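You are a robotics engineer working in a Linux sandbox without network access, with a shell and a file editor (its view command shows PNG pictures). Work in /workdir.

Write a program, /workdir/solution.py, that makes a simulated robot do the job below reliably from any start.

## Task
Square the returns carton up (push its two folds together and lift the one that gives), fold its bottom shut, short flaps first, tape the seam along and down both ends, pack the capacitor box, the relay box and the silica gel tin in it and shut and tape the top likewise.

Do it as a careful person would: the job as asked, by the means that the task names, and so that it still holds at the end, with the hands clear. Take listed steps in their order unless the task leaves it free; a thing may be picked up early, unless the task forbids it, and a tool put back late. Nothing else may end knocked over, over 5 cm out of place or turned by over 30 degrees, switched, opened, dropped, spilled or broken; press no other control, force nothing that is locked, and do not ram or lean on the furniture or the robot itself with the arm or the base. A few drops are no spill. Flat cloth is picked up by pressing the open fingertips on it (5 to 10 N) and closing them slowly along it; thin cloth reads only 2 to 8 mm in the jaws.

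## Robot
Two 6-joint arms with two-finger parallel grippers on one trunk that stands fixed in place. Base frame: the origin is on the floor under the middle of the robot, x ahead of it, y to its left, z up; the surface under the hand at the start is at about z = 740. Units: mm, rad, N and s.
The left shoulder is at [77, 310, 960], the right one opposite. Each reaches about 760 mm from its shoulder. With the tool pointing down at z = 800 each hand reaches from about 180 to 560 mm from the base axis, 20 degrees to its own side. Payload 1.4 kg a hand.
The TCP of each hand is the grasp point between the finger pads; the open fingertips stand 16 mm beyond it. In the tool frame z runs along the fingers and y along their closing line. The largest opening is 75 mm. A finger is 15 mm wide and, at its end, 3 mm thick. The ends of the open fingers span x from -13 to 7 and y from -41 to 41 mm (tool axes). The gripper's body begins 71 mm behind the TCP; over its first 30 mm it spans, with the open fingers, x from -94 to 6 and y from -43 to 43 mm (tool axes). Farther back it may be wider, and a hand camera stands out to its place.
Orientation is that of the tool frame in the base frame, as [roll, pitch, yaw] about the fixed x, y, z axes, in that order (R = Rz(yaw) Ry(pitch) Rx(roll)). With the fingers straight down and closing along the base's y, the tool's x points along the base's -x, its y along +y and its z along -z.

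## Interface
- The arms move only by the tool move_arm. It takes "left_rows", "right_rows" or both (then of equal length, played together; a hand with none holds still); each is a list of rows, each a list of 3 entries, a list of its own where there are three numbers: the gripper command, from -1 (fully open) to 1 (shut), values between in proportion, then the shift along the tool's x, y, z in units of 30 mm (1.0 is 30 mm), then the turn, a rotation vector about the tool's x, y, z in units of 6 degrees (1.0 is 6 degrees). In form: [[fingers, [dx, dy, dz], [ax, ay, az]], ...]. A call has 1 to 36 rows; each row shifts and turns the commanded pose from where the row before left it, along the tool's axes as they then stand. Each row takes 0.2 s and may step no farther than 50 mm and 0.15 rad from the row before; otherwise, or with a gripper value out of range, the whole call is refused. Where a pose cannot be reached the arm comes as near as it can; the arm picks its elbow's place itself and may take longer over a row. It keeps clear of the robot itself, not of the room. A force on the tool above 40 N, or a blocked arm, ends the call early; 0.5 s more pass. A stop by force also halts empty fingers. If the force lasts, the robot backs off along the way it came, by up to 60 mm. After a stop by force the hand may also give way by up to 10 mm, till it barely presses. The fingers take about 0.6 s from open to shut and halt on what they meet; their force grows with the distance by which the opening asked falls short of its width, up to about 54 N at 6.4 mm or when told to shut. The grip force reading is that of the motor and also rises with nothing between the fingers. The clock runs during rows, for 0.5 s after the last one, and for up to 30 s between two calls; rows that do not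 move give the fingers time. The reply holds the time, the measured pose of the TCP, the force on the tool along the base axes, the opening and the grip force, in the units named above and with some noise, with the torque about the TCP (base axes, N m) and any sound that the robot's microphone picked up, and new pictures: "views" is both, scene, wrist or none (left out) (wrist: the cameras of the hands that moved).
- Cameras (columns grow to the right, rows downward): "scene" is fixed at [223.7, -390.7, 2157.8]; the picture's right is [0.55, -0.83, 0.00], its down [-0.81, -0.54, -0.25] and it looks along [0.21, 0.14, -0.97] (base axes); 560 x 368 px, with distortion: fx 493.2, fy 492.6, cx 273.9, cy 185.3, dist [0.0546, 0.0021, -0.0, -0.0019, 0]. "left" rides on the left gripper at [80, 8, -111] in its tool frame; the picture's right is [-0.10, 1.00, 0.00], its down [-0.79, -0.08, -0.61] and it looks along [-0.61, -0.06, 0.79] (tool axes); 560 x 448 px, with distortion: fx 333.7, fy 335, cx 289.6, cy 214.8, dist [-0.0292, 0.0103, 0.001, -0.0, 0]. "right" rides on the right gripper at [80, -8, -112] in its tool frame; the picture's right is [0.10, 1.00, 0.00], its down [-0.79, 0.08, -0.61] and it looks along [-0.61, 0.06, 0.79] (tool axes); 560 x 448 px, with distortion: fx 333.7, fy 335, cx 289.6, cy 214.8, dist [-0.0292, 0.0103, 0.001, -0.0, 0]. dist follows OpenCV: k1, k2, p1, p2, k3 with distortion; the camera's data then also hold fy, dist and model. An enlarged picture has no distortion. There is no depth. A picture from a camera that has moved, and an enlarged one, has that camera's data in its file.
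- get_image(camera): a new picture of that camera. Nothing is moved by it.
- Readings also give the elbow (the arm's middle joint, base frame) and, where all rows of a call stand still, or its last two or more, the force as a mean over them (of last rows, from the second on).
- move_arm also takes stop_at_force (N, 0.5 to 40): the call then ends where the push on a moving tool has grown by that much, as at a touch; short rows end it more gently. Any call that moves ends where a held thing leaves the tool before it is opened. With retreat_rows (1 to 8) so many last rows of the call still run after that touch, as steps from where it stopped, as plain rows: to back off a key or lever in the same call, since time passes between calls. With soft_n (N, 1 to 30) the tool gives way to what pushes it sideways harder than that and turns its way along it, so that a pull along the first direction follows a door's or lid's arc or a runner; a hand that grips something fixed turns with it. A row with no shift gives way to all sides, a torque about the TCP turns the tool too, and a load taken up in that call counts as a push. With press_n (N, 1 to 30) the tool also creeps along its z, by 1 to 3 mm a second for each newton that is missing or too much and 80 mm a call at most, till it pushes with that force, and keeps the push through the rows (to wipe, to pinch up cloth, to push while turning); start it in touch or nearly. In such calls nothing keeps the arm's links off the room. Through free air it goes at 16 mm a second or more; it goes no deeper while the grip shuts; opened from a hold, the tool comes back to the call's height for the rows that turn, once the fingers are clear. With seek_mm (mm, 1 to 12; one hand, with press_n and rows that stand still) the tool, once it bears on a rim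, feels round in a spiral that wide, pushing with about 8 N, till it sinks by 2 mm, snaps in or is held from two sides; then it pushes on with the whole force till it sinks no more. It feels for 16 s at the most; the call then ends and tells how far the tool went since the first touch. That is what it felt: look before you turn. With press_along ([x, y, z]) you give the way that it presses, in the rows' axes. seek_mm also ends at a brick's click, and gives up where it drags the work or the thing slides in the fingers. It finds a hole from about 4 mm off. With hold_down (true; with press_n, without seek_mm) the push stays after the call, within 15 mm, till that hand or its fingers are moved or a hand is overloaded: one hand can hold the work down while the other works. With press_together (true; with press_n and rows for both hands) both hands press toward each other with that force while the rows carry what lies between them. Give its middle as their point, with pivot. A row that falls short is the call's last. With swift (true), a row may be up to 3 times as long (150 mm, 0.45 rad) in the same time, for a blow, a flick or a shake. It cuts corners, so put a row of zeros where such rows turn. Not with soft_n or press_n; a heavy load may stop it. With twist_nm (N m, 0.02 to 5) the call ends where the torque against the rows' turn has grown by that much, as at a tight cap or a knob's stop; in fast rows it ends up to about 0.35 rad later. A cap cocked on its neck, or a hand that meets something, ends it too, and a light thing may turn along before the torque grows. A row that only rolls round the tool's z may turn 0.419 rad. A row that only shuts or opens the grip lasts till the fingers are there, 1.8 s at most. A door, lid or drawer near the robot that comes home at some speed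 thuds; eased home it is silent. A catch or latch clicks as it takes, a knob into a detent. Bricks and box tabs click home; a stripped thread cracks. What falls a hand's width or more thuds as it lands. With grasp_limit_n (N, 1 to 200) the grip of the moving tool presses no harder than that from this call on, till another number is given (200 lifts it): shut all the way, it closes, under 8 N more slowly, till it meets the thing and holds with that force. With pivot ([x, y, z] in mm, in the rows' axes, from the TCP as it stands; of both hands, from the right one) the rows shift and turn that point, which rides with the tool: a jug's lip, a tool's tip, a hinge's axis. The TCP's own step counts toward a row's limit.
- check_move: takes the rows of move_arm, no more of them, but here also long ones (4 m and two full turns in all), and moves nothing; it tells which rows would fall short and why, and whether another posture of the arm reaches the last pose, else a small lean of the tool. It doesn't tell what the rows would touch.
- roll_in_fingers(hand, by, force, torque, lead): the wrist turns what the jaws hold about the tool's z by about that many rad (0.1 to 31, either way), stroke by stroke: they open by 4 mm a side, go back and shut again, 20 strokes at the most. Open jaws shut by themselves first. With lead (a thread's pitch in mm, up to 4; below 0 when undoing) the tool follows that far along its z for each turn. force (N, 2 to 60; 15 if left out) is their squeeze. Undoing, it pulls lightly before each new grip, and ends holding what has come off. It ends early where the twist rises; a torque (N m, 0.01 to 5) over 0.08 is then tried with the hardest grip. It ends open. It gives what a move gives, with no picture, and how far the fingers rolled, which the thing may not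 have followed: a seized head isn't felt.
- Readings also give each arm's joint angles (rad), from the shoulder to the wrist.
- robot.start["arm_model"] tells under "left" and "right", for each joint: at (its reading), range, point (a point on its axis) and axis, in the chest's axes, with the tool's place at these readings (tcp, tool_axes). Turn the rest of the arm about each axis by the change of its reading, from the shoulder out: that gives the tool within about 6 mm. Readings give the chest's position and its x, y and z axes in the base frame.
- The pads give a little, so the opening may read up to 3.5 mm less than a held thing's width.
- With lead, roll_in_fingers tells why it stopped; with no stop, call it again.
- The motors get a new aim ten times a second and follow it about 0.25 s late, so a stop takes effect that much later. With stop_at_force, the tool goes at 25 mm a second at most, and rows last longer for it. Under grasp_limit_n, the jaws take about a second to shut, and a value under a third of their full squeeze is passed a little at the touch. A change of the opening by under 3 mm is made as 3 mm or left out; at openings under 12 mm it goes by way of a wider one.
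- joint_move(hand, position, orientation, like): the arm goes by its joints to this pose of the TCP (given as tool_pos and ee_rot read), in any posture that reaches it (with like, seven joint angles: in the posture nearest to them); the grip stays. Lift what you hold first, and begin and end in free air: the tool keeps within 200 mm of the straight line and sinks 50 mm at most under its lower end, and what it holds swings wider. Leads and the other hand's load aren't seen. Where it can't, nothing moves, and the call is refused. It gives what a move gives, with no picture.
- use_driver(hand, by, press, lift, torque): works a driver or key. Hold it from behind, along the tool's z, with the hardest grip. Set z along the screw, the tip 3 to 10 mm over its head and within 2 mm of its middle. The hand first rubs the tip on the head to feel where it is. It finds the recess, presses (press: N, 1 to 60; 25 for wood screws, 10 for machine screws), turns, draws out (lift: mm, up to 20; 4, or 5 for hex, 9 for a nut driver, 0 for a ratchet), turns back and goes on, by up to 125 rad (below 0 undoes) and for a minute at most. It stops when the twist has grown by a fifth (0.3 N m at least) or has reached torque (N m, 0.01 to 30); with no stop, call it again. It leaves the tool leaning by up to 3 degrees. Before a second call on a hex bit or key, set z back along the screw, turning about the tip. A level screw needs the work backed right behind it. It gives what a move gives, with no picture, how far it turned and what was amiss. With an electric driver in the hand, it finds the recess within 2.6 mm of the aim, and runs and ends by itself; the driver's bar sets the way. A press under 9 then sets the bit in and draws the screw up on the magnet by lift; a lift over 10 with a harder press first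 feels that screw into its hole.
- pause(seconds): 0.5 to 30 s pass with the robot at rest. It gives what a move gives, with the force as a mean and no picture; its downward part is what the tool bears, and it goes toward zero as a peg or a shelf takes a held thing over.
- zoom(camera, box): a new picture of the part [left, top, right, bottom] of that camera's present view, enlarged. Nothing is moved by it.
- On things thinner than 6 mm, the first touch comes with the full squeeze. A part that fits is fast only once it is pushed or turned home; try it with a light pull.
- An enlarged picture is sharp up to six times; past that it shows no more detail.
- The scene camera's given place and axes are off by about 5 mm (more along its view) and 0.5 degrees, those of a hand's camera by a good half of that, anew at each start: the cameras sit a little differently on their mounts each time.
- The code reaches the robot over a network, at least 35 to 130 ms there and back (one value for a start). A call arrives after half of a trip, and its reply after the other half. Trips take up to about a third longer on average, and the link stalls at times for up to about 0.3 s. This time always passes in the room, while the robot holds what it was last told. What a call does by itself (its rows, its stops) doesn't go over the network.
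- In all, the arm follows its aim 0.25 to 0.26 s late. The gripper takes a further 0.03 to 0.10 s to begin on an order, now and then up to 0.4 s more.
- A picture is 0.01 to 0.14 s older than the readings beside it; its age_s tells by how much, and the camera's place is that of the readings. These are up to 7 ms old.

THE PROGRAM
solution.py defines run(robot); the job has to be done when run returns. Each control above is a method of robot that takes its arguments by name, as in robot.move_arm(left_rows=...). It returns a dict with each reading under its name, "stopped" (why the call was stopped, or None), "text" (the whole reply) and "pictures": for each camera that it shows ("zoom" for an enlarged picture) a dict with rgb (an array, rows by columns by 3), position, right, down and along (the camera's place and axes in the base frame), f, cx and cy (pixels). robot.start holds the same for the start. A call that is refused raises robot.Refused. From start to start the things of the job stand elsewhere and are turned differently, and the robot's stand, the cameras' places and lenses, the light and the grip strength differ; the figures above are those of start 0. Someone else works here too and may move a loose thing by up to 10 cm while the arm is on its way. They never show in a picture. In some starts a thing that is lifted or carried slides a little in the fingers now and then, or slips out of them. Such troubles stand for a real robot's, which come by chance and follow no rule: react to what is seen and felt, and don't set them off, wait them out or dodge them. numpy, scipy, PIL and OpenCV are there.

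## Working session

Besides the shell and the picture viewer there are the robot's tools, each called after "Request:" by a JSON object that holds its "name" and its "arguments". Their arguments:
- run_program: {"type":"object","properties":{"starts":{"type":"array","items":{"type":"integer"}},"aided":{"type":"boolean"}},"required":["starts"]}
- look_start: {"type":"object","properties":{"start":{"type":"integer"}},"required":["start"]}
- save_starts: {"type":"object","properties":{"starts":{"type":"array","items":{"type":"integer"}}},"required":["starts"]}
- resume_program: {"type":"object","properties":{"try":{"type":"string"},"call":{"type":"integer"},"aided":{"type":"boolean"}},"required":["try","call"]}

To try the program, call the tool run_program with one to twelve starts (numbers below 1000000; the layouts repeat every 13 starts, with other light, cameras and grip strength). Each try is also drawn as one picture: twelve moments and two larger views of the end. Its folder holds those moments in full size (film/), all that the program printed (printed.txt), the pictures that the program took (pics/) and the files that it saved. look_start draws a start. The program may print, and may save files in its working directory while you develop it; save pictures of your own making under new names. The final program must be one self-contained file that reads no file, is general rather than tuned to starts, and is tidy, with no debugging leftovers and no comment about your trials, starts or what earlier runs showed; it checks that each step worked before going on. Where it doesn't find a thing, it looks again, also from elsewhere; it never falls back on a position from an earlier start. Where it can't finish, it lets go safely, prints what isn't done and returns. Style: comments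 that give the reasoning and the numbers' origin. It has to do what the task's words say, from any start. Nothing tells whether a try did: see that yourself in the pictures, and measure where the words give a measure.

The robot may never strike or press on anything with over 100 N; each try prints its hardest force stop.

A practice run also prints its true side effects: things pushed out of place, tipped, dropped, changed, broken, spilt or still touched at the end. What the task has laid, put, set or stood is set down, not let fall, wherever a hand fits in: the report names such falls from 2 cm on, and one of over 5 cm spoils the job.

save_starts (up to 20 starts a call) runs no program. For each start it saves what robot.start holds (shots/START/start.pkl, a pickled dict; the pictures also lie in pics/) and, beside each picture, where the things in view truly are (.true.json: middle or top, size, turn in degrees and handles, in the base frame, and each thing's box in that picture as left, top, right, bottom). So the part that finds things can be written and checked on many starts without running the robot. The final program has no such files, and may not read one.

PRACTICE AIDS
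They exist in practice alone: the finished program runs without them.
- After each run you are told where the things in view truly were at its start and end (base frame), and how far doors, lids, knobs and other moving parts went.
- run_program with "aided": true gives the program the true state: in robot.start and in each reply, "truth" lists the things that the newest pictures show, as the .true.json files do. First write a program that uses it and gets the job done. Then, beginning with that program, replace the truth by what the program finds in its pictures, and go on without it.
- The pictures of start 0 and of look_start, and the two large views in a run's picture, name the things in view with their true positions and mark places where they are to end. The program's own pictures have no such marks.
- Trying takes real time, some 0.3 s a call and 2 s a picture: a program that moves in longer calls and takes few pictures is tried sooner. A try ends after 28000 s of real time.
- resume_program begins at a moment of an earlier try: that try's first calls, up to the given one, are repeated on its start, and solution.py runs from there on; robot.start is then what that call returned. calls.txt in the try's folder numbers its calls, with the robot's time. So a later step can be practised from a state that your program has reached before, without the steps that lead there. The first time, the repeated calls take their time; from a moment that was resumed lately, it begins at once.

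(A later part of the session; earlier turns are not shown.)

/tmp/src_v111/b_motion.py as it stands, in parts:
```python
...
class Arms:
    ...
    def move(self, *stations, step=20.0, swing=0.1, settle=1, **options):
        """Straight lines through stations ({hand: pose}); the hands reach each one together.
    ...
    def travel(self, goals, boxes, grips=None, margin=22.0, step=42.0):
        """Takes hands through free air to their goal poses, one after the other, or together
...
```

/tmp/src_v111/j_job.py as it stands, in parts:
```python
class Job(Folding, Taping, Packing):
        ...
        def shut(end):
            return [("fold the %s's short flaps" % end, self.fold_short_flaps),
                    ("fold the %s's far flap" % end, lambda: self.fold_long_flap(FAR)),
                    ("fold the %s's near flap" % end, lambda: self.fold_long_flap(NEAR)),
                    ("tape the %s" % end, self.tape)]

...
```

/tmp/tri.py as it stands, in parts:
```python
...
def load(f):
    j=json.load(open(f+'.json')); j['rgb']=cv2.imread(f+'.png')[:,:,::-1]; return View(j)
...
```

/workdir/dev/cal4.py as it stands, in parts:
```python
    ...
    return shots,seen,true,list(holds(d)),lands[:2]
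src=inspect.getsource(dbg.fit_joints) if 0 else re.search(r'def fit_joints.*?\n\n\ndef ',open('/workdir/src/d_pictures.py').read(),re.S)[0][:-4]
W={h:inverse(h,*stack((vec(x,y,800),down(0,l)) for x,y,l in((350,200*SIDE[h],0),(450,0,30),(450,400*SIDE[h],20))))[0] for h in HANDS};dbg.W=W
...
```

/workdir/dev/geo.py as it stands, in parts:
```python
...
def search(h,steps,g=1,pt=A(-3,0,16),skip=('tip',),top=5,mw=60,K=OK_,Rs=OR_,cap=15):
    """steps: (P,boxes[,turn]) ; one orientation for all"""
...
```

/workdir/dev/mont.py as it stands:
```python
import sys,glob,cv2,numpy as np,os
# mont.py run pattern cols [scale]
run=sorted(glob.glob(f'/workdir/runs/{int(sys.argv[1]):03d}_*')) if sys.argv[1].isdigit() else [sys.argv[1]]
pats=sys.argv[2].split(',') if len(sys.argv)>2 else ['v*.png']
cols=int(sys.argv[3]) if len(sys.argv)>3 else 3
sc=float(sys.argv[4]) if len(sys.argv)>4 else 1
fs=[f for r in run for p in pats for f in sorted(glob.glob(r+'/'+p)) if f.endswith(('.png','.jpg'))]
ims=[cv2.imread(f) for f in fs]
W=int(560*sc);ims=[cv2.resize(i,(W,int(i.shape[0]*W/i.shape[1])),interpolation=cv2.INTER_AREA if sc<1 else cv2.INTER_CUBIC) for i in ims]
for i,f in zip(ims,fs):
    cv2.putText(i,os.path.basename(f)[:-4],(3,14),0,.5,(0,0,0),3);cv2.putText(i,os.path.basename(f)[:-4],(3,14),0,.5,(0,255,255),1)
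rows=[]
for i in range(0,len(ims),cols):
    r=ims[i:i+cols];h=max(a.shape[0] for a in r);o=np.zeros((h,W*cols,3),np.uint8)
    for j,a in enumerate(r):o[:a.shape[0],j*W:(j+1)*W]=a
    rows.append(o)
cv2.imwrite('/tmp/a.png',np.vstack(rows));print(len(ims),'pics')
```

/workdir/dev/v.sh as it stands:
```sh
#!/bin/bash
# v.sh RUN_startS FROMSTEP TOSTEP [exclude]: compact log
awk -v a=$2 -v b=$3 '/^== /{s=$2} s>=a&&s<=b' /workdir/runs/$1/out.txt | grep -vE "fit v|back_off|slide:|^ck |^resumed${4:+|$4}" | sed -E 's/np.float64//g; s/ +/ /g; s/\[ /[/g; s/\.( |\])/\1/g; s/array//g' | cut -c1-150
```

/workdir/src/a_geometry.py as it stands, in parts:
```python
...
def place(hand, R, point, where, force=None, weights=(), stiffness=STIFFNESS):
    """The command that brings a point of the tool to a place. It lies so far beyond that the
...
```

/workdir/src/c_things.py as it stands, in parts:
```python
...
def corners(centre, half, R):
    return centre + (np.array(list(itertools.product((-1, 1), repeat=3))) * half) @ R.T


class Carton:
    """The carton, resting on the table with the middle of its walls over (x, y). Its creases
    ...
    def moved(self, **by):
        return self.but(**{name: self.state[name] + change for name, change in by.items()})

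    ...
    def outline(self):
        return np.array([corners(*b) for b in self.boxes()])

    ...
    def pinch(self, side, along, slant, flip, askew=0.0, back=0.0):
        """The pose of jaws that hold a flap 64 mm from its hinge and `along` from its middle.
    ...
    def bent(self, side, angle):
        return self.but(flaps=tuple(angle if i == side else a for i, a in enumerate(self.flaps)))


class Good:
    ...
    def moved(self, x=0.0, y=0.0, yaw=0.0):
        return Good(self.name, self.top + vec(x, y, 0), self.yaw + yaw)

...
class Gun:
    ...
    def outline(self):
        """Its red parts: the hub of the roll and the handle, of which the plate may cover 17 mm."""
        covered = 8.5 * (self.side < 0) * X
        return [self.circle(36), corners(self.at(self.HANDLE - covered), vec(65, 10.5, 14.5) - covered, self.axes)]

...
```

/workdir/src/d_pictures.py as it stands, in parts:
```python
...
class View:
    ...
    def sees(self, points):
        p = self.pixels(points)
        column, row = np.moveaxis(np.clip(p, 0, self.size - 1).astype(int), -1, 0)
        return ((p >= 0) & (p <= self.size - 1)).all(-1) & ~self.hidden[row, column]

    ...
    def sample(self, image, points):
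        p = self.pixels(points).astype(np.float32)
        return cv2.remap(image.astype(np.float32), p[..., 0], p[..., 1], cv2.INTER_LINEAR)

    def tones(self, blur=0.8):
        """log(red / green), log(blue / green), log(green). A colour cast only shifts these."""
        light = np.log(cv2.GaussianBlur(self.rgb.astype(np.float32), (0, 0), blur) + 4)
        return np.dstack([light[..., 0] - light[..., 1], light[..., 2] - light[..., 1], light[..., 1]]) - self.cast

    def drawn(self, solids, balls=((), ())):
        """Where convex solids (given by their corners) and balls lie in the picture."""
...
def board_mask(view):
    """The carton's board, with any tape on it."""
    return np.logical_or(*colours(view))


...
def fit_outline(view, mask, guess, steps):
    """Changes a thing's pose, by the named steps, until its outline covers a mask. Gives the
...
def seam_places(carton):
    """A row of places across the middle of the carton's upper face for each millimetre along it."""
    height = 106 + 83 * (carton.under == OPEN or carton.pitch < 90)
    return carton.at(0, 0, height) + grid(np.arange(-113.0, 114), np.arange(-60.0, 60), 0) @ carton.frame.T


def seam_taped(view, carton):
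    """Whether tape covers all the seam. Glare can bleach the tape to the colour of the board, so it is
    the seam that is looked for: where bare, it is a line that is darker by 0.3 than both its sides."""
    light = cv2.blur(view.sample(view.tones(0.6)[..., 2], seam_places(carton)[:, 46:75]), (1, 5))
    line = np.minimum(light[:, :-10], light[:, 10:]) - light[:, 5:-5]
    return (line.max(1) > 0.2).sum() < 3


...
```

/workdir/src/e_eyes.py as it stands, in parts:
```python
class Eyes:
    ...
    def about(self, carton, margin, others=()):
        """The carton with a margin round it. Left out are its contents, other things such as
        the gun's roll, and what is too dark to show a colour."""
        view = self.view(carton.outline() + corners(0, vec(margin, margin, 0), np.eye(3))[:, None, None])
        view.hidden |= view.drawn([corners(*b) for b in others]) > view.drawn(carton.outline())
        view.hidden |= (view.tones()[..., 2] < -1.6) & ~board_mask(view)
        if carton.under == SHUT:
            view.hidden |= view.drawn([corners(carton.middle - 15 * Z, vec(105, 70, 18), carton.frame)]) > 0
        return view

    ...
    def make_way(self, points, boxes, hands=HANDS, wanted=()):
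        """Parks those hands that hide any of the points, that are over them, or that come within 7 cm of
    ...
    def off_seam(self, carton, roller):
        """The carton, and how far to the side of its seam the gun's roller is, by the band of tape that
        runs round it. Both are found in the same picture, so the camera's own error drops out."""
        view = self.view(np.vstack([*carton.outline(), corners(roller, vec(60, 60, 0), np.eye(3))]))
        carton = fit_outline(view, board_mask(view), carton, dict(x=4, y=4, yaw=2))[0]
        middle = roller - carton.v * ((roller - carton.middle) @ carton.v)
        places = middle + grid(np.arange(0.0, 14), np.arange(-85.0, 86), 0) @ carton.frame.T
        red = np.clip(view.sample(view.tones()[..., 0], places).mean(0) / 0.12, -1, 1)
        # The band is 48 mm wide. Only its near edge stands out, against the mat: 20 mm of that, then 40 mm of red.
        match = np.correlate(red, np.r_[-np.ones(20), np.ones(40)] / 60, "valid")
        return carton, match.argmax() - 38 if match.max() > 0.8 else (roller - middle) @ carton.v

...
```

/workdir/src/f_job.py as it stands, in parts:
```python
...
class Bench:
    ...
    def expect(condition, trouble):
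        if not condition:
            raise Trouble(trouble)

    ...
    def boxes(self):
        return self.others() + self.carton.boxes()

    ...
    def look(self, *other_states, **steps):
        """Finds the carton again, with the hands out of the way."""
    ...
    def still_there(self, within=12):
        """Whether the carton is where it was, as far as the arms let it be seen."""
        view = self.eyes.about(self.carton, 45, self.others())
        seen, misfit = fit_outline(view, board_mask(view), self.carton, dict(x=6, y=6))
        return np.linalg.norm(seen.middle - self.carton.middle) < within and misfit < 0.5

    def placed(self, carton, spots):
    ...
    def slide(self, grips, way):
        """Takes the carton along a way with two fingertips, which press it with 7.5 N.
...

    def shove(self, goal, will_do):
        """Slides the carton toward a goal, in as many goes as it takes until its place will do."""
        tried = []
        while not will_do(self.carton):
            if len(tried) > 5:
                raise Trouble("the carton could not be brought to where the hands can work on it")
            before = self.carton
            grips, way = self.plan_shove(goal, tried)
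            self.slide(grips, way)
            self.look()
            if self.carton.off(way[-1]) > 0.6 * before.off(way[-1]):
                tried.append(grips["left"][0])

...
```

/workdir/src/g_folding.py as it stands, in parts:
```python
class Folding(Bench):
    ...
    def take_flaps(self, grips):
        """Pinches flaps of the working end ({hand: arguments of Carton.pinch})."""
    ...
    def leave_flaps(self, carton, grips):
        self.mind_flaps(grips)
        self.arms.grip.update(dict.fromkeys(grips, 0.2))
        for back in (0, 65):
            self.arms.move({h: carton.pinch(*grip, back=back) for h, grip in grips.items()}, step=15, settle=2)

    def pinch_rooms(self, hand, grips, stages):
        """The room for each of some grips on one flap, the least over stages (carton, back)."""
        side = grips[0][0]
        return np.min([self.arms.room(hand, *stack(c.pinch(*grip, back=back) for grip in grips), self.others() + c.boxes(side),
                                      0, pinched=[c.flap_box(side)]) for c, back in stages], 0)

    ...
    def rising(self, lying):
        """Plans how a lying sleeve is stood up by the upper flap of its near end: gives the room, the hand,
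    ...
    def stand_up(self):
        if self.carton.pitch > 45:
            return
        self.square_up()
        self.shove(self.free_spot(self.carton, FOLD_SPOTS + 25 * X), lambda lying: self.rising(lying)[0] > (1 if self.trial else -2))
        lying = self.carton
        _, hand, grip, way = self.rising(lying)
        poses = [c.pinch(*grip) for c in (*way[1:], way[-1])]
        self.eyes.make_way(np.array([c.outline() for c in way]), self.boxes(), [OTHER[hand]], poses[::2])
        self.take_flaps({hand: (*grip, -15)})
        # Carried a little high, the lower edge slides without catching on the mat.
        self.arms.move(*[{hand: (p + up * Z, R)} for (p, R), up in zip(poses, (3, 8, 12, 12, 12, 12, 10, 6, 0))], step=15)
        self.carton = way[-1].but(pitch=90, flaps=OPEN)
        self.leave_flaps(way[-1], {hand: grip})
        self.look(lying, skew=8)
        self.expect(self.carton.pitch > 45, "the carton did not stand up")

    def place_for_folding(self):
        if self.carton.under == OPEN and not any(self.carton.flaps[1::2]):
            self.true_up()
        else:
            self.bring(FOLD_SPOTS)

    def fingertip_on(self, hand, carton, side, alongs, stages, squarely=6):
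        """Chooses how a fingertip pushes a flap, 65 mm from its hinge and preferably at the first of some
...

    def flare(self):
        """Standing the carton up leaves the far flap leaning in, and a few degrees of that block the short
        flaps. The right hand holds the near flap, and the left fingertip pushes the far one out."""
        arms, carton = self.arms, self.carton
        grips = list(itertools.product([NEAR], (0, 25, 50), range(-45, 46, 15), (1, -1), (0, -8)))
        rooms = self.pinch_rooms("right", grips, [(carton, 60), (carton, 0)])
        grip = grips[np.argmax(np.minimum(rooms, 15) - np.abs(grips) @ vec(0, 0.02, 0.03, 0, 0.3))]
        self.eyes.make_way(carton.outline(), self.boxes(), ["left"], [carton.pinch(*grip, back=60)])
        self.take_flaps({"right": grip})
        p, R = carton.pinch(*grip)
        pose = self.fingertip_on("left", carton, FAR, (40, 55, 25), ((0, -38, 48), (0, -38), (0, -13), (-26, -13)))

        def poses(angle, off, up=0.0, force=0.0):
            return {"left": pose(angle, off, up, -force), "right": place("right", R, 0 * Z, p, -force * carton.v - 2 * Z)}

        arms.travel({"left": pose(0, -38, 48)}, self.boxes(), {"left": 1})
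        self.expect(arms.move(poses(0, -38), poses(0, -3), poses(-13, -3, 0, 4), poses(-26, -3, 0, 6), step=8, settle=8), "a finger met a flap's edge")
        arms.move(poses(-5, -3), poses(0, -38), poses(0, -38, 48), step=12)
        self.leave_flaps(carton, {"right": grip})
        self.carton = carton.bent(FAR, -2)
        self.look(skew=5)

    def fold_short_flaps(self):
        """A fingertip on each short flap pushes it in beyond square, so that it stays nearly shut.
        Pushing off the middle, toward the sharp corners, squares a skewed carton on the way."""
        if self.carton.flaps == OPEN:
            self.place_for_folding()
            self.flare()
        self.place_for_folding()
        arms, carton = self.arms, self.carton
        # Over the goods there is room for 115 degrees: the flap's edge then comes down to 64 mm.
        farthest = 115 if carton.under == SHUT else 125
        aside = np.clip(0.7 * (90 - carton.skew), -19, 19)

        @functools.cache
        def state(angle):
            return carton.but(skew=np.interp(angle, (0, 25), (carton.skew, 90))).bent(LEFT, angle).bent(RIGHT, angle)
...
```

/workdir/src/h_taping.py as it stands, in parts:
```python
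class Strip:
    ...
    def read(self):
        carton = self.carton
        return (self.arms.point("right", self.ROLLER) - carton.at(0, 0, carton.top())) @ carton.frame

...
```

```bash
cd /workdir; for s in 511 563; do echo "#### $s"; grep -B7 -A3 "an arm was stopped" runs/125_start$s/out.txt | cut -c1-260; done; echo; echo "#### 563 st"; dev/v.sh 125_start563 2 3 | head -50; echo "#### 524";  dev/v.sh 125_start524 3 3 | head -40
```

```text
#### 511
  take_gun:139 t=566 | r [ 396 -596  761] e=[0 0 1] F=[0 1 1] w=59.8
  take_gun:140 t=568 | r [ 396 -596  751] e=[0 0 2] F=[1 0 1] w=59.8
  take_gun:141 t=570 | r [ 396 -596  751] e=[0 0 1] F=[-1  0  2] w=21.8
  lift_gun:147 t=571 | r [ 393 -603  771] e=[-3 -6 -7] F=[ 2 -1 -4] w=21.8
   | stopped in row 7 (right hand): the held thing left the tool; the commanded pose is now the measured one
  tape:293 t=577 | l [ 392 -219  990] e=[ -6   7 -17] F=[0 1 0] w=47.2
   T  KBF=53 [ 340 -282  876] y41 t90 mid=[ 407. -226.] FBF=53 LBF=88 LW=89 gun[ 325. -167. -160.] y53 t0 RBF=88
Trying to tape the bottom: an arm was stopped on its way.
  back_off:29 t=580 | l [ 388 -212  974] e=[ -4   7 -15] F=[-1  4 -1] w=47.2
  back_off:30 t=584 | l [ 358 -180 1015] e=[ -4   5 -14] F=[ 0 -1 -1] w=47.2
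  back_off:29 t=585 | r [ 459 -610  858] e=[0 0 0] F=[ 1 -1  0]
#### 563
   | heard: snap
     @ [-205,55,22] sh [-7,6,3] F [0,0,0] t [6,-7,-7] e [15,0,-2] rip 17 
  tape:293 t=736 | l [ 405 -137  983] e=[-1  0 -2] F=[-1  0 -1]
   T  KBF=90 [ 355 -286  876] y43 t90 mid=[ 419. -227.] FBF=90 LBF=90 LW=90 gun[-194.   -4.  197.] y-47 t91 RBF=90
WARN reach right 0.01 [ 44.7 -36.8 111.7  25.5 -10.2 -21.6]
     @ [190,45,12] sh [1,6,3] F [-3,0,-2] t [6,-7,-7] e [15,0,-2] rip 17 
   | stopped in row 27 (right hand): the held thing left the tool; the commanded pose is now the measured one
Trying to tape the bottom: an arm was stopped on its way.
  back_off:29 t=754 | l [ 387  211 1033] e=[0 0 0] F=[0 0 1]
  back_off:30 t=755 | l [ 387  211 1033] e=[0 0 0] F=[0 0 0]
  back_off:29 t=756 | r [ 404 -590  781] e=[0 0 0] F=[ 1 -3 -1]

#### 563 st
== 2 stand it up call=93 t=183 real=233 cpu=30
 grip take_flaps {'left': (2, 75, -60, -1, -15)}
Trying to stand it up: a pose is out of the left arm's reach.
 look t=190 C(365,-302,y-7,p0,s77)
 T [373 -280 742] y-7 t0 mid=[370 -302] RW=75
 match_gun G(443,-699,y9) 1 0.07
 gun G(443,-699,y9) 1
 shove C(445,-265,y-1,p0,s77) -> C(445,-265,y-1,p0,s77) [(([-124., 0., 102]), ([0.8, 0 , -0.6])), (([124., 0., 102]), ([-0.7, 0.4, -0.6]))]
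 look t=216 C(362,-280,y-10,p0,s77)
 T [377 -252 742] y-8 t0 mid=[372 -290] LW=64
 shove C(445,-265,y-1,p0,s77) -> C(445,-265,y-1,p0,s77) [(([-124., 21., 102]), ([0.7, 0.4, -0.6])), (([124., 21., 102]), ([-0.7, 0.4, -0.6]))]
 look t=230 C(364,-258,y-9,p0,s77)
 T [379 -231 742] y-6 t0 mid=[375 -270] LW=63
 shove C(445,-265,y-1,p0,s77) -> C(445,-265,y-1,p0,s77) [(([-124., 39., 102]), ([0.7, 0.4, -0.6])), (([124., 39., 102]), ([-0.7, 0.4, -0.6]))]
 look t=246 C(368,-240,y-7,p0,s77)
 T [381 -212 742] y-4 t0 mid=[378 -250] LW=63
 shove C(445,-265,y-1,p0,s77) -> C(445,-265,y-1,p0,s77) [(([-124., -39., 102]), ([0.6, 0 , -0.8])), (([124., -39., 102]), ([-0.8, 0 , -0.6]))]
WARN reach right 0.02 [-41.4 54.3 77.9 87.5 36.9 95.9]
 look t=271 C(437,-241,y0,p0,s77)
 T [446 -211 742] y3 t0 mid=[448 -251] LW=62
 grip take_flaps {'right': (2, 75, 0, 1, -15)}
 take_flaps:132 t=284 | r [337 -183 908] e=[0 0 0] F=[-1 -1 1] w=56.5
 take_flaps:133 t=287 | r [338 -183 911] e=[0 0 3] F=[0 0 1] w=2.7
 stand_up:255 t=293 | r [510 -177 1008] e=[22 4 27] F=[2 -3 28] w=10.3
Trying to stand it up: a flap is not in the jaws.
 let_go:43 t=299 | r [503 -179 997] e=[16 2 17] F=[-1 -1 10] w=24.8
 look t=308 C(429,-269,y16,p90,s68)
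 T [347 -261 876] y15 t90 mid=[433 -269] LW=69
 match_gun G(442,-701,y9) 1 0.07
 gun G(442,-701,y9) 1
== 3 square it up call=155 t=314 real=380 cpu=53
 grip take_flaps {'right': (0, 0, 0, 1, -12)}
 take_flaps:132 t=325 | r [347 -263 975] e=[0 0 0] F=[1 -1 1] w=56.0
 take_flaps:133 t=328 | r [345 -263 974] e=[-2 0 -1] F=[2 0 0] w=2.5
 shift_sleeve:178 t=331 | r [351 -205 974] e=[-4 0 -1] F=[1 0 -1] w=2.5
 T [367 -202 876] y2 t82 mid=[450 -228] LW=70
 leave_flaps:153 t=332 | r [354 -205 974] e=[-2 -1 -1] F=[-1 -1 0] w=29.5
 leave_flaps:153 t=334 | r [355 -204 1040] e=[0 0 0] F=[-1 -1 -1] w=29.5
 look t=339 C(435,-228,y2,p90,s70)
 T [356 -202 876] y2 t90 mid=[439 -228] LW=70
 grip take_flaps {'left': (3, 0, -60, -1, -24), 'right': (1, 0, 15, 1, 0)}
 take_flaps:132 t=350 | l [446 -112 983] e=[0 0 1] F=[-1 0 1] w=56.5 | r [445 -351 973] e=[0 0 0] F=[0 0 1] w=56.5
 take_flaps:133 t=352 | l [450 -104 979] e=[3 9 -3] F=[1 1 0] w=2.9 | r [444 -361 972] e=[0 -8 0] F=[-2 -3 0] w=2.7
WARN reach left 0.01 [-59.2 55.2 36.5 52.9 56 -76.7]
 twist:206 t=356 | l [472 -132 980] e=[-4 14 -7] F=[-2 8 -3] w=2.9 | r [393 -387 979] e=[7 -9 1] F=[1 -3 1] w=2.5
 T [350 -310 880] y-18 t89 mid=[430 -279] LBF=-17 LW=130
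WARN reach left 0.01 [-59.2 55.2 36.5 52.9 56 -76.7]
 twist:208 t=375 | l [441 -128 979] e=[2 12 -3] F=[1 0 3] w=2.9 | r [431 -392 974] e=[3 -9 1] F=[1 -4 2] w=2.5
 T [342 -276 878] y0 t90 mid=[429 -276] LBF=-20 LW=90
 leave_flaps:153 t=376 | l [439 -137 981] e=[0 3 -1] F=[-1 1 0] w=29.9 | r [429 -385 972] e=[1 -3 0] F=[-1 1 0] w=29.5
#### 524
== 3 square it up call=104 t=208 real=268 cpu=36
 grip take_flaps {'right': (0, 0, 0, 1, -12)}
 take_flaps:132 t=219 | r [322 -256 976] e=[-2 1 0] F=[1 0 1] w=56.7
 take_flaps:133 t=222 | r [320 -256 975] e=[-4 0 -1] F=[1 -2 1] w=2.5
 shift_sleeve:178 t=224 | r [336 -292 974] e=[-3 -1 -1] F=[-1 1 -2] w=2.5
 T KBF=5 [354 -232 876] y0 t82 mid=[438 -255] LW=74
 leave_flaps:153 t=226 | r [338 -292 974] e=[-1 0 -1] F=[-1 -1 -1] w=29.5
 leave_flaps:153 t=228 | r [339 -290 1040] e=[0 1 0] F=[-1 -1 -1] w=29.5
 look t=232 C(420,-264,y0,p90,s106)
 T [346 -233 876] y-4 t90 mid=[428 -262] LW=74
 grip take_flaps {'left': (3, 0, -60, -1, -24), 'right': (1, 0, 15, 1, 0)}
 take_flaps:132 t=245 | l [449 -144 1025] e=[13 -4 41] F=[-7 2 17] w=56.2 | r [426 -384 973] e=[-1 0 1] F=[-1 0 2] w=56.5
 take_flaps:133 t=248 | l [444 -147 1005] e=[9 -7 22] F=[0 0 8] | r [428 -384 973] e=[0 1 1] F=[-1 0 0] w=2.5
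Trying to square it up: a flap is not in the jaws.
 let_go:43 t=256 | r [428 -383 972] e=[0 1 0] F=[-2 0 -2] w=17.6
 look t=266 C(414,-266,y8,p90,s97)
 T KBF=5 [336 -286 876] y11 t90 mid=[420 -263] LW=94
 match_gun G(444,-706,y9) 1 0.04
 gun G(444,-706,y9) 1
 grip take_flaps {'left': (3, 0, -60, -1, -24), 'right': (1, 0, 30, 1, 0)}
 take_flaps:132 t=283 | l [413 -143 985] e=[0 0 3] F=[1 -2 0] w=56.2 | r [440 -385 975] e=[-1 -1 1] F=[-2 0 0] w=56.5
 take_flaps:133 t=286 | l [411 -133 980] e=[-1 10 -2] F=[-3 4 0] w=2.7 | r [445 -392 977] e=[4 -7 2] F=[-1 -2 0] w=2.7
 twist:206 t=288 | l [444 -100 981] e=[-1 9 -6] F=[0 -1 1] w=2.7 | r [449 -358 980] e=[1 -6 0] F=[-1 -1 0] w=2.5
 T KBF=5 KTF=5 [354 -247 880] y5 t91 mid=[441 -244] LBF=-18 LW=87
 twist:208 t=291 | l [443 -114 979] e=[0 10 -3] F=[-1 1 3] w=2.7 | r [442 -373 976] e=[2 -6 1] F=[0 -1 1] w=2.5
 T KBF=5 KTF=5 [350 -258 878] y4 t90 mid=[437 -256] LBF=-19 LW=87
 leave_flaps:153 t=293 | l [442 -122 982] e=[0 3 0] F=[0 0 1] w=29.7 | r [440 -369 973] e=[1 -2 -1] F=[1 0 0] w=29.5
 leave_flaps:153 t=295 | l [408 -125 1047] e=[0 0 0] F=[1 -1 -1] w=29.7 | r [420 -368 1038] e=[-1 -1 -2] F=[0 1 -1] w=29.5
 look t=298 C(427,-249,y2,p90,s82)
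 T KBF=5 [346 -247 876] y5 t90 mid=[433 -250] LBF=-6 LW=83
```

```bash
cd /workdir; grep -h " peer" runs/125_start*/out.txt | cut -c1-120 | head -40; grep -B14 "came down on the cap" runs/125_start563/out.txt | cut -c1-200
```

```text
   peer v024_peer C(471,-188,y1,p90,s92) [(0, 0), (1, 75), (2, 42), (3, 75)]
   peer v029_peer C(478,-176,y6,p90,s93) [(0, 71), (1, 70), (2, 51), (3, 90)]
   peer v120_peer C(447,-186,y1,p90,s95) [(0, 24), (1, 71), (2, 33), (3, 77)]
   peer v125_peer C(476,-185,y4,p90,s95) [(0, 54), (1, 84), (2, 51), (3, 28)]
   peer v024_peer C(440,-259,y0,p90,s90) [(0, 0), (1, 80), (2, 0), (3, 86)]
   peer v029_peer C(474,-259,y1,p90,s91) [(0, 67), (1, 0), (2, 56), (3, 62)]
   peer v068_peer C(404,-277,y-1,p90,s93) [(0, 32), (1, 44), (2, 37), (3, 64)]
   peer v073_peer C(438,-285,y-0,p90,s92) [(0, 56), (1, 24), (2, 53), (3, 77)]
   peer v022_peer C(463,-192,y4,p90,s90) [(0, 66), (1, 76), (2, 31), (3, 71)]
   peer v027_peer C(459,-187,y3,p90,s90) [(0, 66), (1, 52), (2, 52), (3, 28)]
   peer v060_peer C(454,-191,y2,p90,s93) [(0, 30), (1, 69), (2, 32), (3, 28)]
   peer v065_peer C(462,-191,y1,p90,s93) [(0, 54), (1, 87), (2, 55), (3, 79)]
   peer v028_peer C(435,-266,y-1,p90,s92) [(0, 67), (1, 89), (2, 48), (3, 60)]
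   peer v033_peer C(476,-260,y2,p90,s92) [(0, 67), (1, 40), (2, 53), (3, 64)]
   peer v022_peer C(466,-209,y5,p90,s93) [(0, 69), (1, 82), (2, 0), (3, 78)]
   peer v027_peer C(500,-202,y8,p90,s93) [(0, 68), (1, 0), (2, 56), (3, 54)]
   peer v060_peer C(453,-192,y4,p90,s94) [(0, 42), (1, 86), (2, 26), (3, 67)]
   peer v065_peer C(488,-194,y4,p90,s95) [(0, 66), (1, 33), (2, 54), (3, 84)]
   peer v020_peer C(460,-189,y10,p90,s86) [(0, 0), (1, 0), (2, 64), (3, 67)]
   peer v025_peer C(462,-177,y17,p90,s87) [(0, 66), (1, 80), (2, 52), (3, 27)]
   peer v069_peer C(461,-184,y8,p90,s91) [(0, 44), (1, 79), (2, 25), (3, 65)]
   peer v074_peer C(469,-183,y12,p90,s90) [(0, 55), (1, 83), (2, 60), (3, 0)]
   peer v024_peer C(463,-191,y7,p90,s90) [(0, 67), (1, 79), (2, 37), (3, 78)]
   peer v029_peer C(468,-181,y8,p90,s89) [(0, 68), (1, 26), (2, 53), (3, 84)]
   peer v060_peer C(440,-191,y5,p90,s92) [(0, 44), (1, 79), (2, 35), (3, 71)]
   peer v065_peer C(445,-192,y5,p90,s91) [(0, 52), (1, 86), (2, 58), (3, 86)]
   peer v039_peer C(437,-276,y3,p90,s86) [(0, 0), (1, 79), (2, 0), (3, 75)]
   peer v044_peer C(432,-278,y4,p90,s87) [(0, 66), (1, 39), (2, 49), (3, 26)]
   peer v083_peer C(416,-271,y-1,p90,s89) [(0, 43), (1, 83), (2, 38), (3, 61)]
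   peer v088_peer C(446,-280,y1,p90,s90) [(0, 52), (1, 0), (2, 52), (3, 80)]
  look t=841 C(419,-269,y-2,p90,s87)
   T  KBF=90 cap[502 -23 769]y-100t0 [ 510 -271  792] y-1 t90 mid=[ 423. -270.] FBF=90 rel[448  64 766]y-110t0 RBF=90 RW=90 sil[293 137 763]y147t0
== 9 pack the capacitor box call=395 t=841 real=1251 cpu=99
   fit v063_fit C(419,-269,y-2,p90,s87) 0.020
  look t=841 C(419,-269,y-2,p90,s87)
   T  KBF=90 cap[502 -23 769]y-100t0 [ 510 -271  792] y-1 t90 mid=[ 423. -270.] FBF=90 rel[448  64 766]y-110t0 RBF=90 RW=90 sil[293 137 763]y147t0
   grip take_good left capacitor box (0, 0, -20)
   solid v064_solid cap([498 -41 788],y65) cap([495 -18 787],y80) 0.70
  take_good:51 t=850 | l [501 -17 804] e=[0 0 1] F=[0 0 1]
   T  KBF=90 cap[502 -23 769]y-100t0 [ 510 -271  792] y-1 t90 mid=[ 423. -270.] FBF=90 LBF=90 LW=90 rel[448  64 766]y-110t0 sil[293 137 763]y147t0
  land:109 STOP t=851 | l [501 -18 800] e=[0 0 0] F=[-1  0  1]
  land:109 STOP t=852 | l [501 -19 800] e=[0 0 0] F=[-2  1  3]
  land:109 STOP t=854 | l [501 -20 800] e=[0 0 0] F=[-4  3  3]
   land left 800
Trying to pack the capacitor box: a finger came down on the capacitor box.
```

```bash
cd /workdir; export OMP_NUM_THREADS=1; cat > /tmp/t.py <<'E'
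import sys;sys.path.insert(0,'/workdir/dev')
from dbg import *
import re
out=[]
for d in sorted(glob.glob('/workdir/runs/12[45]_start*')+glob.glob('/workdir/runs/119_start*')):
    L=open(d+'/out.txt').read().split('\n');step=0
    for i,l in enumerate(L):
        if l.startswith('=='):step=int(l.split()[1])
        m=re.search(r'(v\d+_fit) C\((-?\d+),(-?\d+),y(-?\d+),p90,s(\d+)\) ([\d.]+)',l)
        if m and float(m[6])>.15 and step in(7,15):
            v=pickle.load(open(f'{d}/{m[1]}.pkl','rb'))
            c=Carton(*map(float,m.groups()[1:4]),skew=float(m[5]),flaps=SHUT,under=SHUT if step>8 else OPEN)
            print(d[14:],step,m[1],m[6],'seen %.2f'%v.sees(c.rim()).mean(),L[i+1][:60])
E
python3 /tmp/t.py
```

```text
119_start162 15 v066_fit 0.170 seen 0.38    fit v067_fit G(425,-536,y48) 0.038
119_start163 15 v063_fit 0.177 seen 0.36    fit v064_fit G(438,-539,y48) 0.046
119_start164 15 v059_fit 0.176 seen 0.32    fit v060_fit G(441,-538,y48) 0.040
119_start165 7 v029_fit 0.169 seen 0.56   tape:271 t=545 | l [ 419 -172  934] e=[ 17 -24  30] F=[ 0 
119_start168 7 v029_fit 0.273 seen 0.99    fit v030_fit C(472,-178,y52,p90,s90) 0.310
119_start168 7 v030_fit 0.310 seen 1.00    fit v031_fit C(472,-179,y52,p90,s90) 0.272
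119_start168 7 v031_fit 0.272 seen 0.99   look t=584 C(472,-179,y52,p90,s90)
119_start169 7 v031_fit 0.215 seen 0.98    fit v032_fit C(464,-184,y45,p90,s88) 0.223
119_start169 7 v032_fit 0.223 seen 1.00    fit v033_fit C(464,-186,y45,p90,s88) 0.214
119_start169 7 v033_fit 0.214 seen 0.98   look t=632 C(464,-186,y45,p90,s88)
124_start513 15 v068_fit 0.165 seen 0.31    fit v069_fit G(440,-537,y49) 0.046
124_start557 7 v030_fit 0.156 seen 0.39   slide:218 t=498 | l [490 -58 892] e=[ 0  9 -7] F=[1 8 2] |
124_start558 15 v070_fit 0.216 seen 0.27    fit v071_fit G(436,-533,y50) 0.048
124_start558 15 v077_fit 0.217 seen 0.27    fit v078_fit G(426,-535,y50) 0.041
125_start157 7 v033_fit 0.329 seen 0.12   tape:271 t=556 | l [ 434 -138  930] e=[ 18 -18  25] F=[-1 
125_start157 7 v034_fit 0.672 seen 0.08 Trying to tape the bottom: the flaps do not go flat.
125_start558 7 v033_fit 0.342 seen 0.98    fit v034_fit C(522,-168,y71,p90,s87) 0.194
125_start558 7 v034_fit 0.194 seen 1.00    fit v035_fit C(518,-168,y71,p90,s87) 0.017
125_start558 15 v078_fit 0.180 seen 0.28    fit v079_fit G(426,-544,y50) 0.044
125_start563 15 v090_fit 0.155 seen 0.51   look t=1322 C(426,-206,y41,p90,s90)
125_start563 15 v092_fit 0.270 seen 0.29   tape:271 t=1354 | l [ 399 -188  850] e=[ 11 -27  29] F=[-1
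125_start563 15 v093_fit 0.376 seen 0.25    fit v094_fit G(431,-535,y48) 0.038
125_start563 15 v096_fit 0.163 seen 0.52   look t=1474 C(431,-207,y42,p90,s90)
```

```bash
cd /workdir; mkdir -p /tmp/m; cp runs/119_start168/v031_fit.jpg /tmp/m/a168.jpg; cp runs/119_start169/v033_fit.jpg /tmp/m/a169.jpg; cp runs/125_start558/v035_fit.jpg /tmp/m/a558.jpg;  python3 dev/mont.py /tmp/m 'a*.jpg' 3 0.8; grep -B3 -A6 "v031_fit" runs/119_start168/out.txt | cut -c1-150; dev/v.sh 125_start558 7 7 | tail -32
```

```text
3 pics
  put_gun:159 t=584 | r [ 400 -599  825] e=[ 0 -1 -1] F=[0 0 0] w=59.8
   fit v029_fit C(472,-179,y52,p90,s90) 0.273
   fit v030_fit C(472,-178,y52,p90,s90) 0.310
   fit v031_fit C(472,-179,y52,p90,s90) 0.272
  look t=584 C(472,-179,y52,p90,s90)
   T  KBF=90 [ 432 -243  876] y52 t90 mid=[ 486. -175.] FBF=90 LBF=90 LW=89 RBF=90
      taped seam True
      taped tail left 57
      taped tail right 58
== 8 turn it over call=303 t=602 real=892 cpu=66
 | heard: rip
 @ [-136,-9,52] sh [-2,6,0] F [-5,0,2] t [4,-7,-2] e [5,0,8] rip 15 
 @ [-136,-9,52] sh [-5,4,-1] F [-3,-2,-1] t [4,-3,-2] e [6,0,8] rip 15 
 @ [-136,-22,52] sh [-2,-3,0] F [-7,-1,2] t [4,0,-3] e [9,0,8] rip 15 
 @ [-136,-34,52] sh [-1,-2,0] F [-5,-1,1] t [4,-2,-3] e [11,0,8] rip 15 
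 @ [-136,-46,52] sh [-1,-2,0] F [-5,-1,3] t [4,-4,-3] e [11,0,8] rip 15 
WARN reach right 0.01 [81.3 -10 139.3 -27.7 -51.1 -44.5]
 @ [-150,-46,52] sh [-4,4,0] F [0,-1,1] t [4,-6,-2] e [12,0,8] rip 15 
WARN reach right -0.01 [82.7 -15.4 134.2 -16.7 -52.5 -43.9]
 @ [-150,-9,52] sh [-5,5,1] F [0,0,0] t [4,-6,-2] e [12,-10,8] rip 15 
WARN reach right -0.0 [82.1 -15.9 134.6 -16.4 -52.8 -45.1]
 @ [-136,-9,52] sh [-4,2,-2] F [-5,0,1] t [4,-6,-2] e [12,-10,8] rip 15 
 @ [-136,-9,52] sh [-7,3,-4] F [-5,-1,2] t [4,-4,-3] e [15,-10,8] rip 15 
 | heard: rip
 @ [-136,-22,52] sh [-6,2,0] F [-5,-1,2] t [4,-1,-5] e [20,-10,8] rip 16 
 @ [-136,-34,52] sh [-8,3,1] F [-5,-2,2] t [4,1,-5] e [24,-10,8] rip 16 
 | heard: rip
 @ [-136,-46,52] sh [-9,2,1] F [-5,-1,2] t [4,3,-5] e [29,-10,8] rip 17 
 @ [-136,-58,52] sh [-14,2,-1] F [-6,-3,2] t [4,4,-4] e [36,-10,8] rip 17 
 | heard: snap
 @ [-205,55,22] sh [-7,-1,0] F [1,1,1] t [4,4,-2] e [36,-10,8] rip 17 
 tape:293 t=612 | l [457 -84 990] e=[0 2 2] F=[-2 1 -1]
 T KBF=90 [490 -247 876] y71 t90 mid=[521 -166] FBF=90 LBF=90 LW=88 gun[-166 2 201] y-48 t89 RBF=90
 @ [190,45,12] sh [-2,-6,-1] F [-2,-2,-2] t [4,4,-2] e [36,-10,8] rip 17 
 put_gun:155 t=629 | r [400 -598 754] e=[2 -2 2] F=[-1 -1 3] w=21.7
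 put_gun:156 t=631 | r [399 -598 753] e=[1 -1 1] F=[0 1 1] w=59.7
 put_gun:159 t=632 | r [398 -595 824] e=[1 1 -1] F=[-1 0 0] w=59.7
 look t=632 C(518,-168,y71,p90,s87)
 T [490 -247 876] y71 t90 mid=[521 -166] FBF=90 RBF=90 RW=88
 taped seam True
 taped tail left 58
 taped tail right 80
```

View /tmp/a.png

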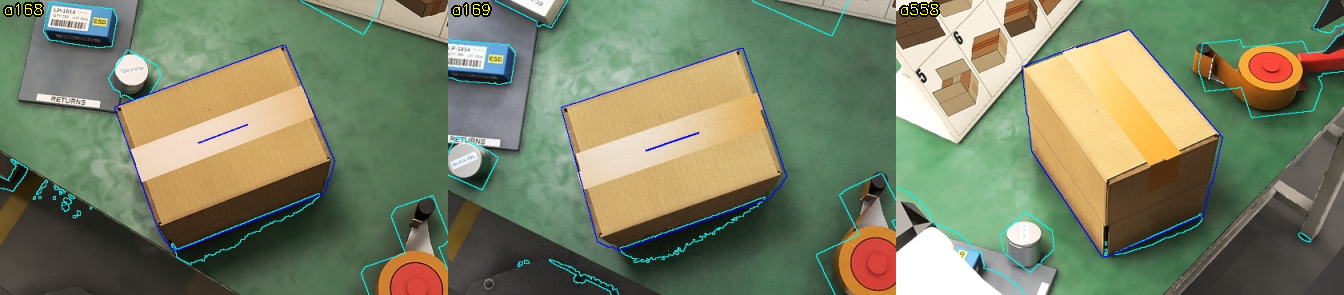

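```bash
cd /workdir; export OMP_NUM_THREADS=1; cat > /tmp/t.py <<'E'
import glob,re
for d in sorted(glob.glob('/workdir/runs/12[45]_start*')+glob.glob('/workdir/runs/119_start*')+glob.glob('/workdir/runs/109_start*')):
    try:L=open(d+'/out.txt').read().split('\n')
    except: continue
    step=0;seq=[];out=[];y0=None
    for l in L:
        if l.startswith('=='):step=int(l.split()[1])
        m=re.match(r' +@ \[(-?\d+),(-?\d+),(-?\d+)\] sh .* e \[(-?\d+),(-?\d+),(-?\d+)\]',l)
        if 'band' in l:seq=[];b=l.split()[1][:4]
        t=re.search(r' T .*\] y(-?\d+) t(?:8\d|9\d) mid',l)
        if m:
            u,h,s,e0,e1,e2=map(int,m.groups());ph='R' if u>130 else 'L' if u<-133 and h<0 else 'T'
            if not seq or seq[-1][1]!=e1:seq.append((ph,e1))
            last=e0
        if t:
            y=int(t[1])
        if 'band' in l:y0=y
        if 'taped seam' in l and seq:
            out.append(f"{step}:"+' '.join(f'{p}{e}' for p,e in seq)+f' turn {y-y0}');seq=[]
    print(d[14:],' | '.join(out))
E
python3 /tmp/t.py
cat > /tmp/t2.py <<'E'
import sys;sys.path.insert(0,'/workdir/dev')
from dbg import *
for f,c in (('119_start168/v031',Carton(472,-179,52,flaps=SHUT)),('119_start169/v033',Carton(464,-186,45,flaps=SHUT))):
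    v=pickle.load(open(f'/workdir/runs/{f}_fit.pkl','rb'))
    m=(v.drawn(c.outline())>0)&~board_mask(v)&~v.hidden
    print(np.percentile(v.tones()[m],(5,25,50,95),axis=0).round(2).tolist())
E
python3 /tmp/t2.py
```

```text
109_start115 7:R-2 turn 6 | 15:R0 turn 2
109_start127 7:R1 turn 3
109_start139 7:R2 turn 5 | 15:R1 turn 2
109_start140 7:R-2 turn 2 | 15:R1 turn 1
109_start141 
109_start142 7:R-3 turn 6 | 15:R-6 turn 0
109_start143 7:R-4 turn 4 | 15:R-2 turn 0
109_start144 7:R-10 turn 4 | 15:R-8 turn 1
109_start145 7:R0 turn 3 | 15:R3 turn 0
109_start146 7:R-4 turn 4 | 15:R-8 turn 0
109_start147 7:R-7 turn 3 | 15:R2 turn 0
109_start148 7:R-2 turn 5 | 15:R-2 turn 0
119_start157 
119_start160 7:R-9 turn 5 | 15:R0 turn 0
119_start161 7:R-12 turn 5 | 15:R-15 turn 2
119_start162 7:R-12 turn 4 | 15:R-11 turn 1
119_start163 7:R-7 turn 3 | 15:R-5 turn 0
119_start164 7:R-12 turn 10 | 15:R-8 turn 3
119_start165 7:R1 turn 6 | 15:R-5 turn 0
119_start166 7:R-3 turn 4 | 15:R0 turn 0
119_start167 7:R-3 turn 2 | 15:R-5 turn 0
119_start168 7:R-7 turn 10 | 15:R-6 turn 1
119_start169 7:R-1 turn 5 | 15:R3 turn 0
119_start171 7:R-5 turn 4 | 15:R4 turn 0
124_start157 
124_start507 7:R0 turn 3 | 15:R0 turn 0
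124_start511 
124_start513 7:R-1 turn 5 | 15:R1 turn 0
124_start520 7:R0 turn 4 | 15:R-1 turn 0
124_start524 7:R0 turn 2
124_start557 7:R14 T4 turn 3 | 15:R0 turn 0
124_start558 7:R0 R-10 turn 3 | 15:R0 R-10 turn 2
124_start559 
124_start563 
125_start157 7:R-3 L-13 turn 15 | 7:R-1 L-11 turn 16 | 7:R-3 turn 13 | 7:R-4 L-14 turn 12 | 15:R-3 turn 0
125_start511 7:R0 turn 3 | 15:R0 turn 1
125_start520 7:R0 turn 4 | 15:R0 turn 0
125_start524 7:R0 turn 2
125_start557 7:R12 turn 3 | 15:R0 turn 0
125_start558 7:R0 L-10 turn 29 | 15:R0 R-10 turn 1
125_start559 7:R0 turn 2 | 15:R6 turn -2
125_start563 7:R0 turn 4 | 15:R0 turn 1
[[-0.02, -0.19, -0.19], [0.05, -0.1, 0.21], [0.06, -0.03, 0.25], [0.11, -0.01, 0.28]]
[[-0.28, -0.24, -0.52], [0.05, -0.14, 0.2], [0.06, -0.09, 0.23], [0.1, -0.05, 0.26]]
```

```bash
cd /workdir; export OMP_NUM_THREADS=1; cp -r src /tmp/src_before_126; cat > /tmp/e.py <<'E'
import sys;sys.path.insert(0,'dev');from sub import *
sub('e_eyes.py','''        the gun's roll, and what is too dark to show a colour."""
        view = self.view(carton.outline() + corners(0, vec(margin, margin, 0), np.eye(3))[:, None, None])
        view.hidden |= view.drawn([corners(*b) for b in others]) > view.drawn(carton.outline())
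        view.hidden |= (view.tones()[..., 2] < -1.6) & ~board_mask(view)
''','''        the gun's roll, what is too dark to show a colour, and tape that glare has bleached."""
        view = self.view(carton.outline() + corners(0, vec(margin, margin, 0), np.eye(3))[:, None, None])
        light, inside = view.tones()[..., 2], view.drawn(carton.outline())
        view.hidden |= view.drawn([corners(*b) for b in others]) > inside
        view.hidden |= ((light < -1.6) | (light * inside > 0.1) & (SHUT in (carton.flaps, carton.under))) & ~board_mask(view)
''')
sub('e_eyes.py','''        carton = fit_outline(view, board_mask(view), carton, dict(x=4, y=4, yaw=2))[0]
        middle''','''        carton = along_seam(view, fit_outline(view, board_mask(view), carton, dict(x=4, y=4, yaw=2))[0])
        middle''')
sub('d_pictures.py','''def seam_taped(view, carton):
    """Whether tape covers all the seam. Glare can bleach the tape to the colour of the board, so it is
    the seam that is looked for: where bare, it is a line that is darker by 0.3 than both its sides."""
    light = cv2.blur(view.sample(view.tones(0.6)[..., 2], seam_places(carton)[:, 46:75]), (1, 5))
    line = np.minimum(light[:, :-10], light[:, 10:]) - light[:, 5:-5]
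    return (line.max(1) > 0.2).sum() < 3
''','''def seam_line(view, carton, reach):
    """How much darker than both their sides the places are that lie within reach of the seam: a bare seam by 0.3."""
    places = seam_places(carton)[:, 55 - reach:66 + reach]
    light = cv2.blur(view.sample(view.tones(0.6)[..., 2], places), (1, 5))
    return (np.minimum(light[:, :-10], light[:, 10:]) - light[:, 5:-5]) * view.sees(places[:, 5:-5])


def seam_taped(view, carton):
    """Whether tape covers all the seam. Glare can bleach tape to the colour of the board, so it is the seam that is looked for."""
    return (seam_line(view, carton, 9).max(1) > 0.2).sum() < 3


def along_seam(view, carton):
    """The carton, set right by its seam if that is in plain sight and runs another way.
    Seen from low down and square on, its outline can leave its yaw open by 5 degrees."""
    lines = np.array([seam_line(view, carton.moved(yaw=yaw), 20).clip(0, 0.3).mean(0) for yaw in range(-8, 9)])
    yaw, aside = np.unravel_index(lines.argmax(), lines.shape) - vec(8, 20)
    x, y, _ = aside * carton.v
    return carton.moved(x=x, y=y, yaw=yaw) if lines.max() > 0.1 and abs(yaw) > 2 else carton
''')
sub('f_job.py','''        return np.linalg.norm(seen.middle - self.carton.middle) < within and misfit < 0.5
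''','''        return view.sees(self.carton.rim()).mean() < 0.2 or np.linalg.norm(seen.middle - self.carton.middle) < within and misfit < 0.5
''')
sub('f_job.py','''    def shove(self, goal, will_do):''','''    def shove(self, goal, will_do, **steps):''')
sub('f_job.py','''            self.slide(grips, way)
            self.look()
''','''            self.slide(grips, way)
            self.look(**steps)
''')
sub('g_folding.py','''lambda lying: self.rising(lying)[0] > (1 if self.trial else -2))''','''lambda lying: self.rising(lying)[0] > (1 if self.trial else -2), skew=5)''')
cut('g_folding.py','    def flare(self):','        self.place_for_folding()\n        arms, carton = self.arms, self.carton\n        # Over the goods','''    def flare(self):
        """Handling leaves the long flaps leaning in, and a few degrees of that block the short flaps. The right
        hand bends the near flap out, and the left fingertip the far one. They spring back by some 13 degrees."""
        arms, carton, farthest = self.arms, self.carton, -26 - 2 * self.trial
        grips = list(itertools.product([NEAR], (0, 25, 50), range(-45, 46, 15), (1, -1), (0, -8)))
        rooms = self.pinch_rooms("right", grips, [(carton, 60), (carton, 0), (carton.bent(NEAR, 0.7 * farthest), 0)])
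        grip = grips[np.argmax(np.minimum(rooms, 15) - np.abs(grips) @ vec(0, 0.02, 0.03, 0, 0.3))]
        self.eyes.make_way(carton.outline(), self.boxes(), ["left"], [carton.pinch(*grip, back=60)])
        self.take_flaps({"right": grip})
        pose = self.fingertip_on("left", carton, FAR, (40, 55, 25), ((0, -38, 48), (0, -38), (0, -13), (farthest, -13)))

        def poses(angle, off, up=0.0, force=0.0):
            p, R = carton.bent(NEAR, 0.7 * angle).pinch(*grip)
            return {"left": pose(angle, off, up, -force), "right": place("right", R, 0 * Z, p, -force * carton.v - 2 * Z)}

        arms.travel({"left": pose(0, -38, 48)}, self.boxes(), {"left": 1})
        way = poses(0, -38), poses(0, -3), poses(farthest / 2, -3, 0, 4), poses(farthest, -3, 0, 6)
        self.expect(arms.move(*way, step=8, settle=8), "a finger met a flap's edge")
        arms.move(poses(-5, -3), poses(-5, -44), poses(-5, -44, 48), step=12)
        self.carton = carton.bent(NEAR, -3).bent(FAR, -3)
        self.leave_flaps(self.carton, {"right": grip})
        self.look(skew=5)

    def fold_short_flaps(self):
        """A fingertip on each short flap pushes it in beyond square, so that it stays nearly shut.
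        Pushing off the middle, toward the sharp corners, squares a skewed carton on the way."""
        if not all(self.carton.flaps[1::2]):
            self.place_for_folding()
            self.flare()
''')
E
python3 /tmp/e.py; sed -n '/def flare/,/Over the goods/p' src/g_folding.py | tail -22; cat dev/mocks.sh; cat dev/wrap.sh; cat dev/build.sh
```

```text
        def poses(angle, off, up=0.0, force=0.0):
            p, R = carton.bent(NEAR, 0.7 * angle).pinch(*grip)
            return {"left": pose(angle, off, up, -force), "right": place("right", R, 0 * Z, p, -force * carton.v - 2 * Z)}

        arms.travel({"left": pose(0, -38, 48)}, self.boxes(), {"left": 1})
        way = poses(0, -38), poses(0, -3), poses(farthest / 2, -3, 0, 4), poses(farthest, -3, 0, 6)
        self.expect(arms.move(*way, step=8, settle=8), "a finger met a flap's edge")
        arms.move(poses(-5, -3), poses(-5, -44), poses(-5, -44, 48), step=12)
        self.carton = carton.bent(NEAR, -3).bent(FAR, -3)
        self.leave_flaps(self.carton, {"right": grip})
        self.look(skew=5)

    def fold_short_flaps(self):
        """A fingertip on each short flap pushes it in beyond square, so that it stays nearly shut.
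        Pushing off the middle, toward the sharp corners, squares a skewed carton on the way."""
        if not all(self.carton.flaps[1::2]):
            self.place_for_folding()
            self.flare()
        self.place_for_folding()
        arms, carton = self.arms, self.carton
        # Over the goods there is room for 115 degrees: the flap's edge then comes down to 64 mm.
#!/bin/bash
# mocks.sh RUN STEP starts... : dry runs from checkpoints
export OMP_NUM_THREADS=1; r=$1; k=$2; shift 2
for s in "$@"; do ( M=$s CK=/workdir/runs/${r}_start$s/ck_$k.pkl python3 /workdir/dev/mock.py ${LAST:-6} > /tmp/mock_$s.log 2>&1 ) & done; wait
for s in "$@"; do echo "--- $s"; grep -E "${G:-Trying|GAVE|FAILED|DONE}" /tmp/mock$s/out.txt | uniq | cut -c1-200 | sed 's/np.float64//g'; grep -E "${W:-reach|Error}" /tmp/mock_$s.log | head -8 | cut -c1-130; done
#!/bin/bash
# dev/wrap.sh [go args]
cat > /workdir/solution.py <<EOT
import sys; sys.path.insert(0,'/workdir/dev')
from har import *
def run(robot):
    WATCH.update(['twist','flare','fold_short_flaps','bend','fold_long_flap','tape','tip_over','put_good','take_good','go']);go(robot,$1)
EOT
#!/bin/bash
cd /workdir; cat src/head.txt src/*.py > solution.py; python3 -c "import ast;ast.parse(open('solution.py').read())"; wc solution.py
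```

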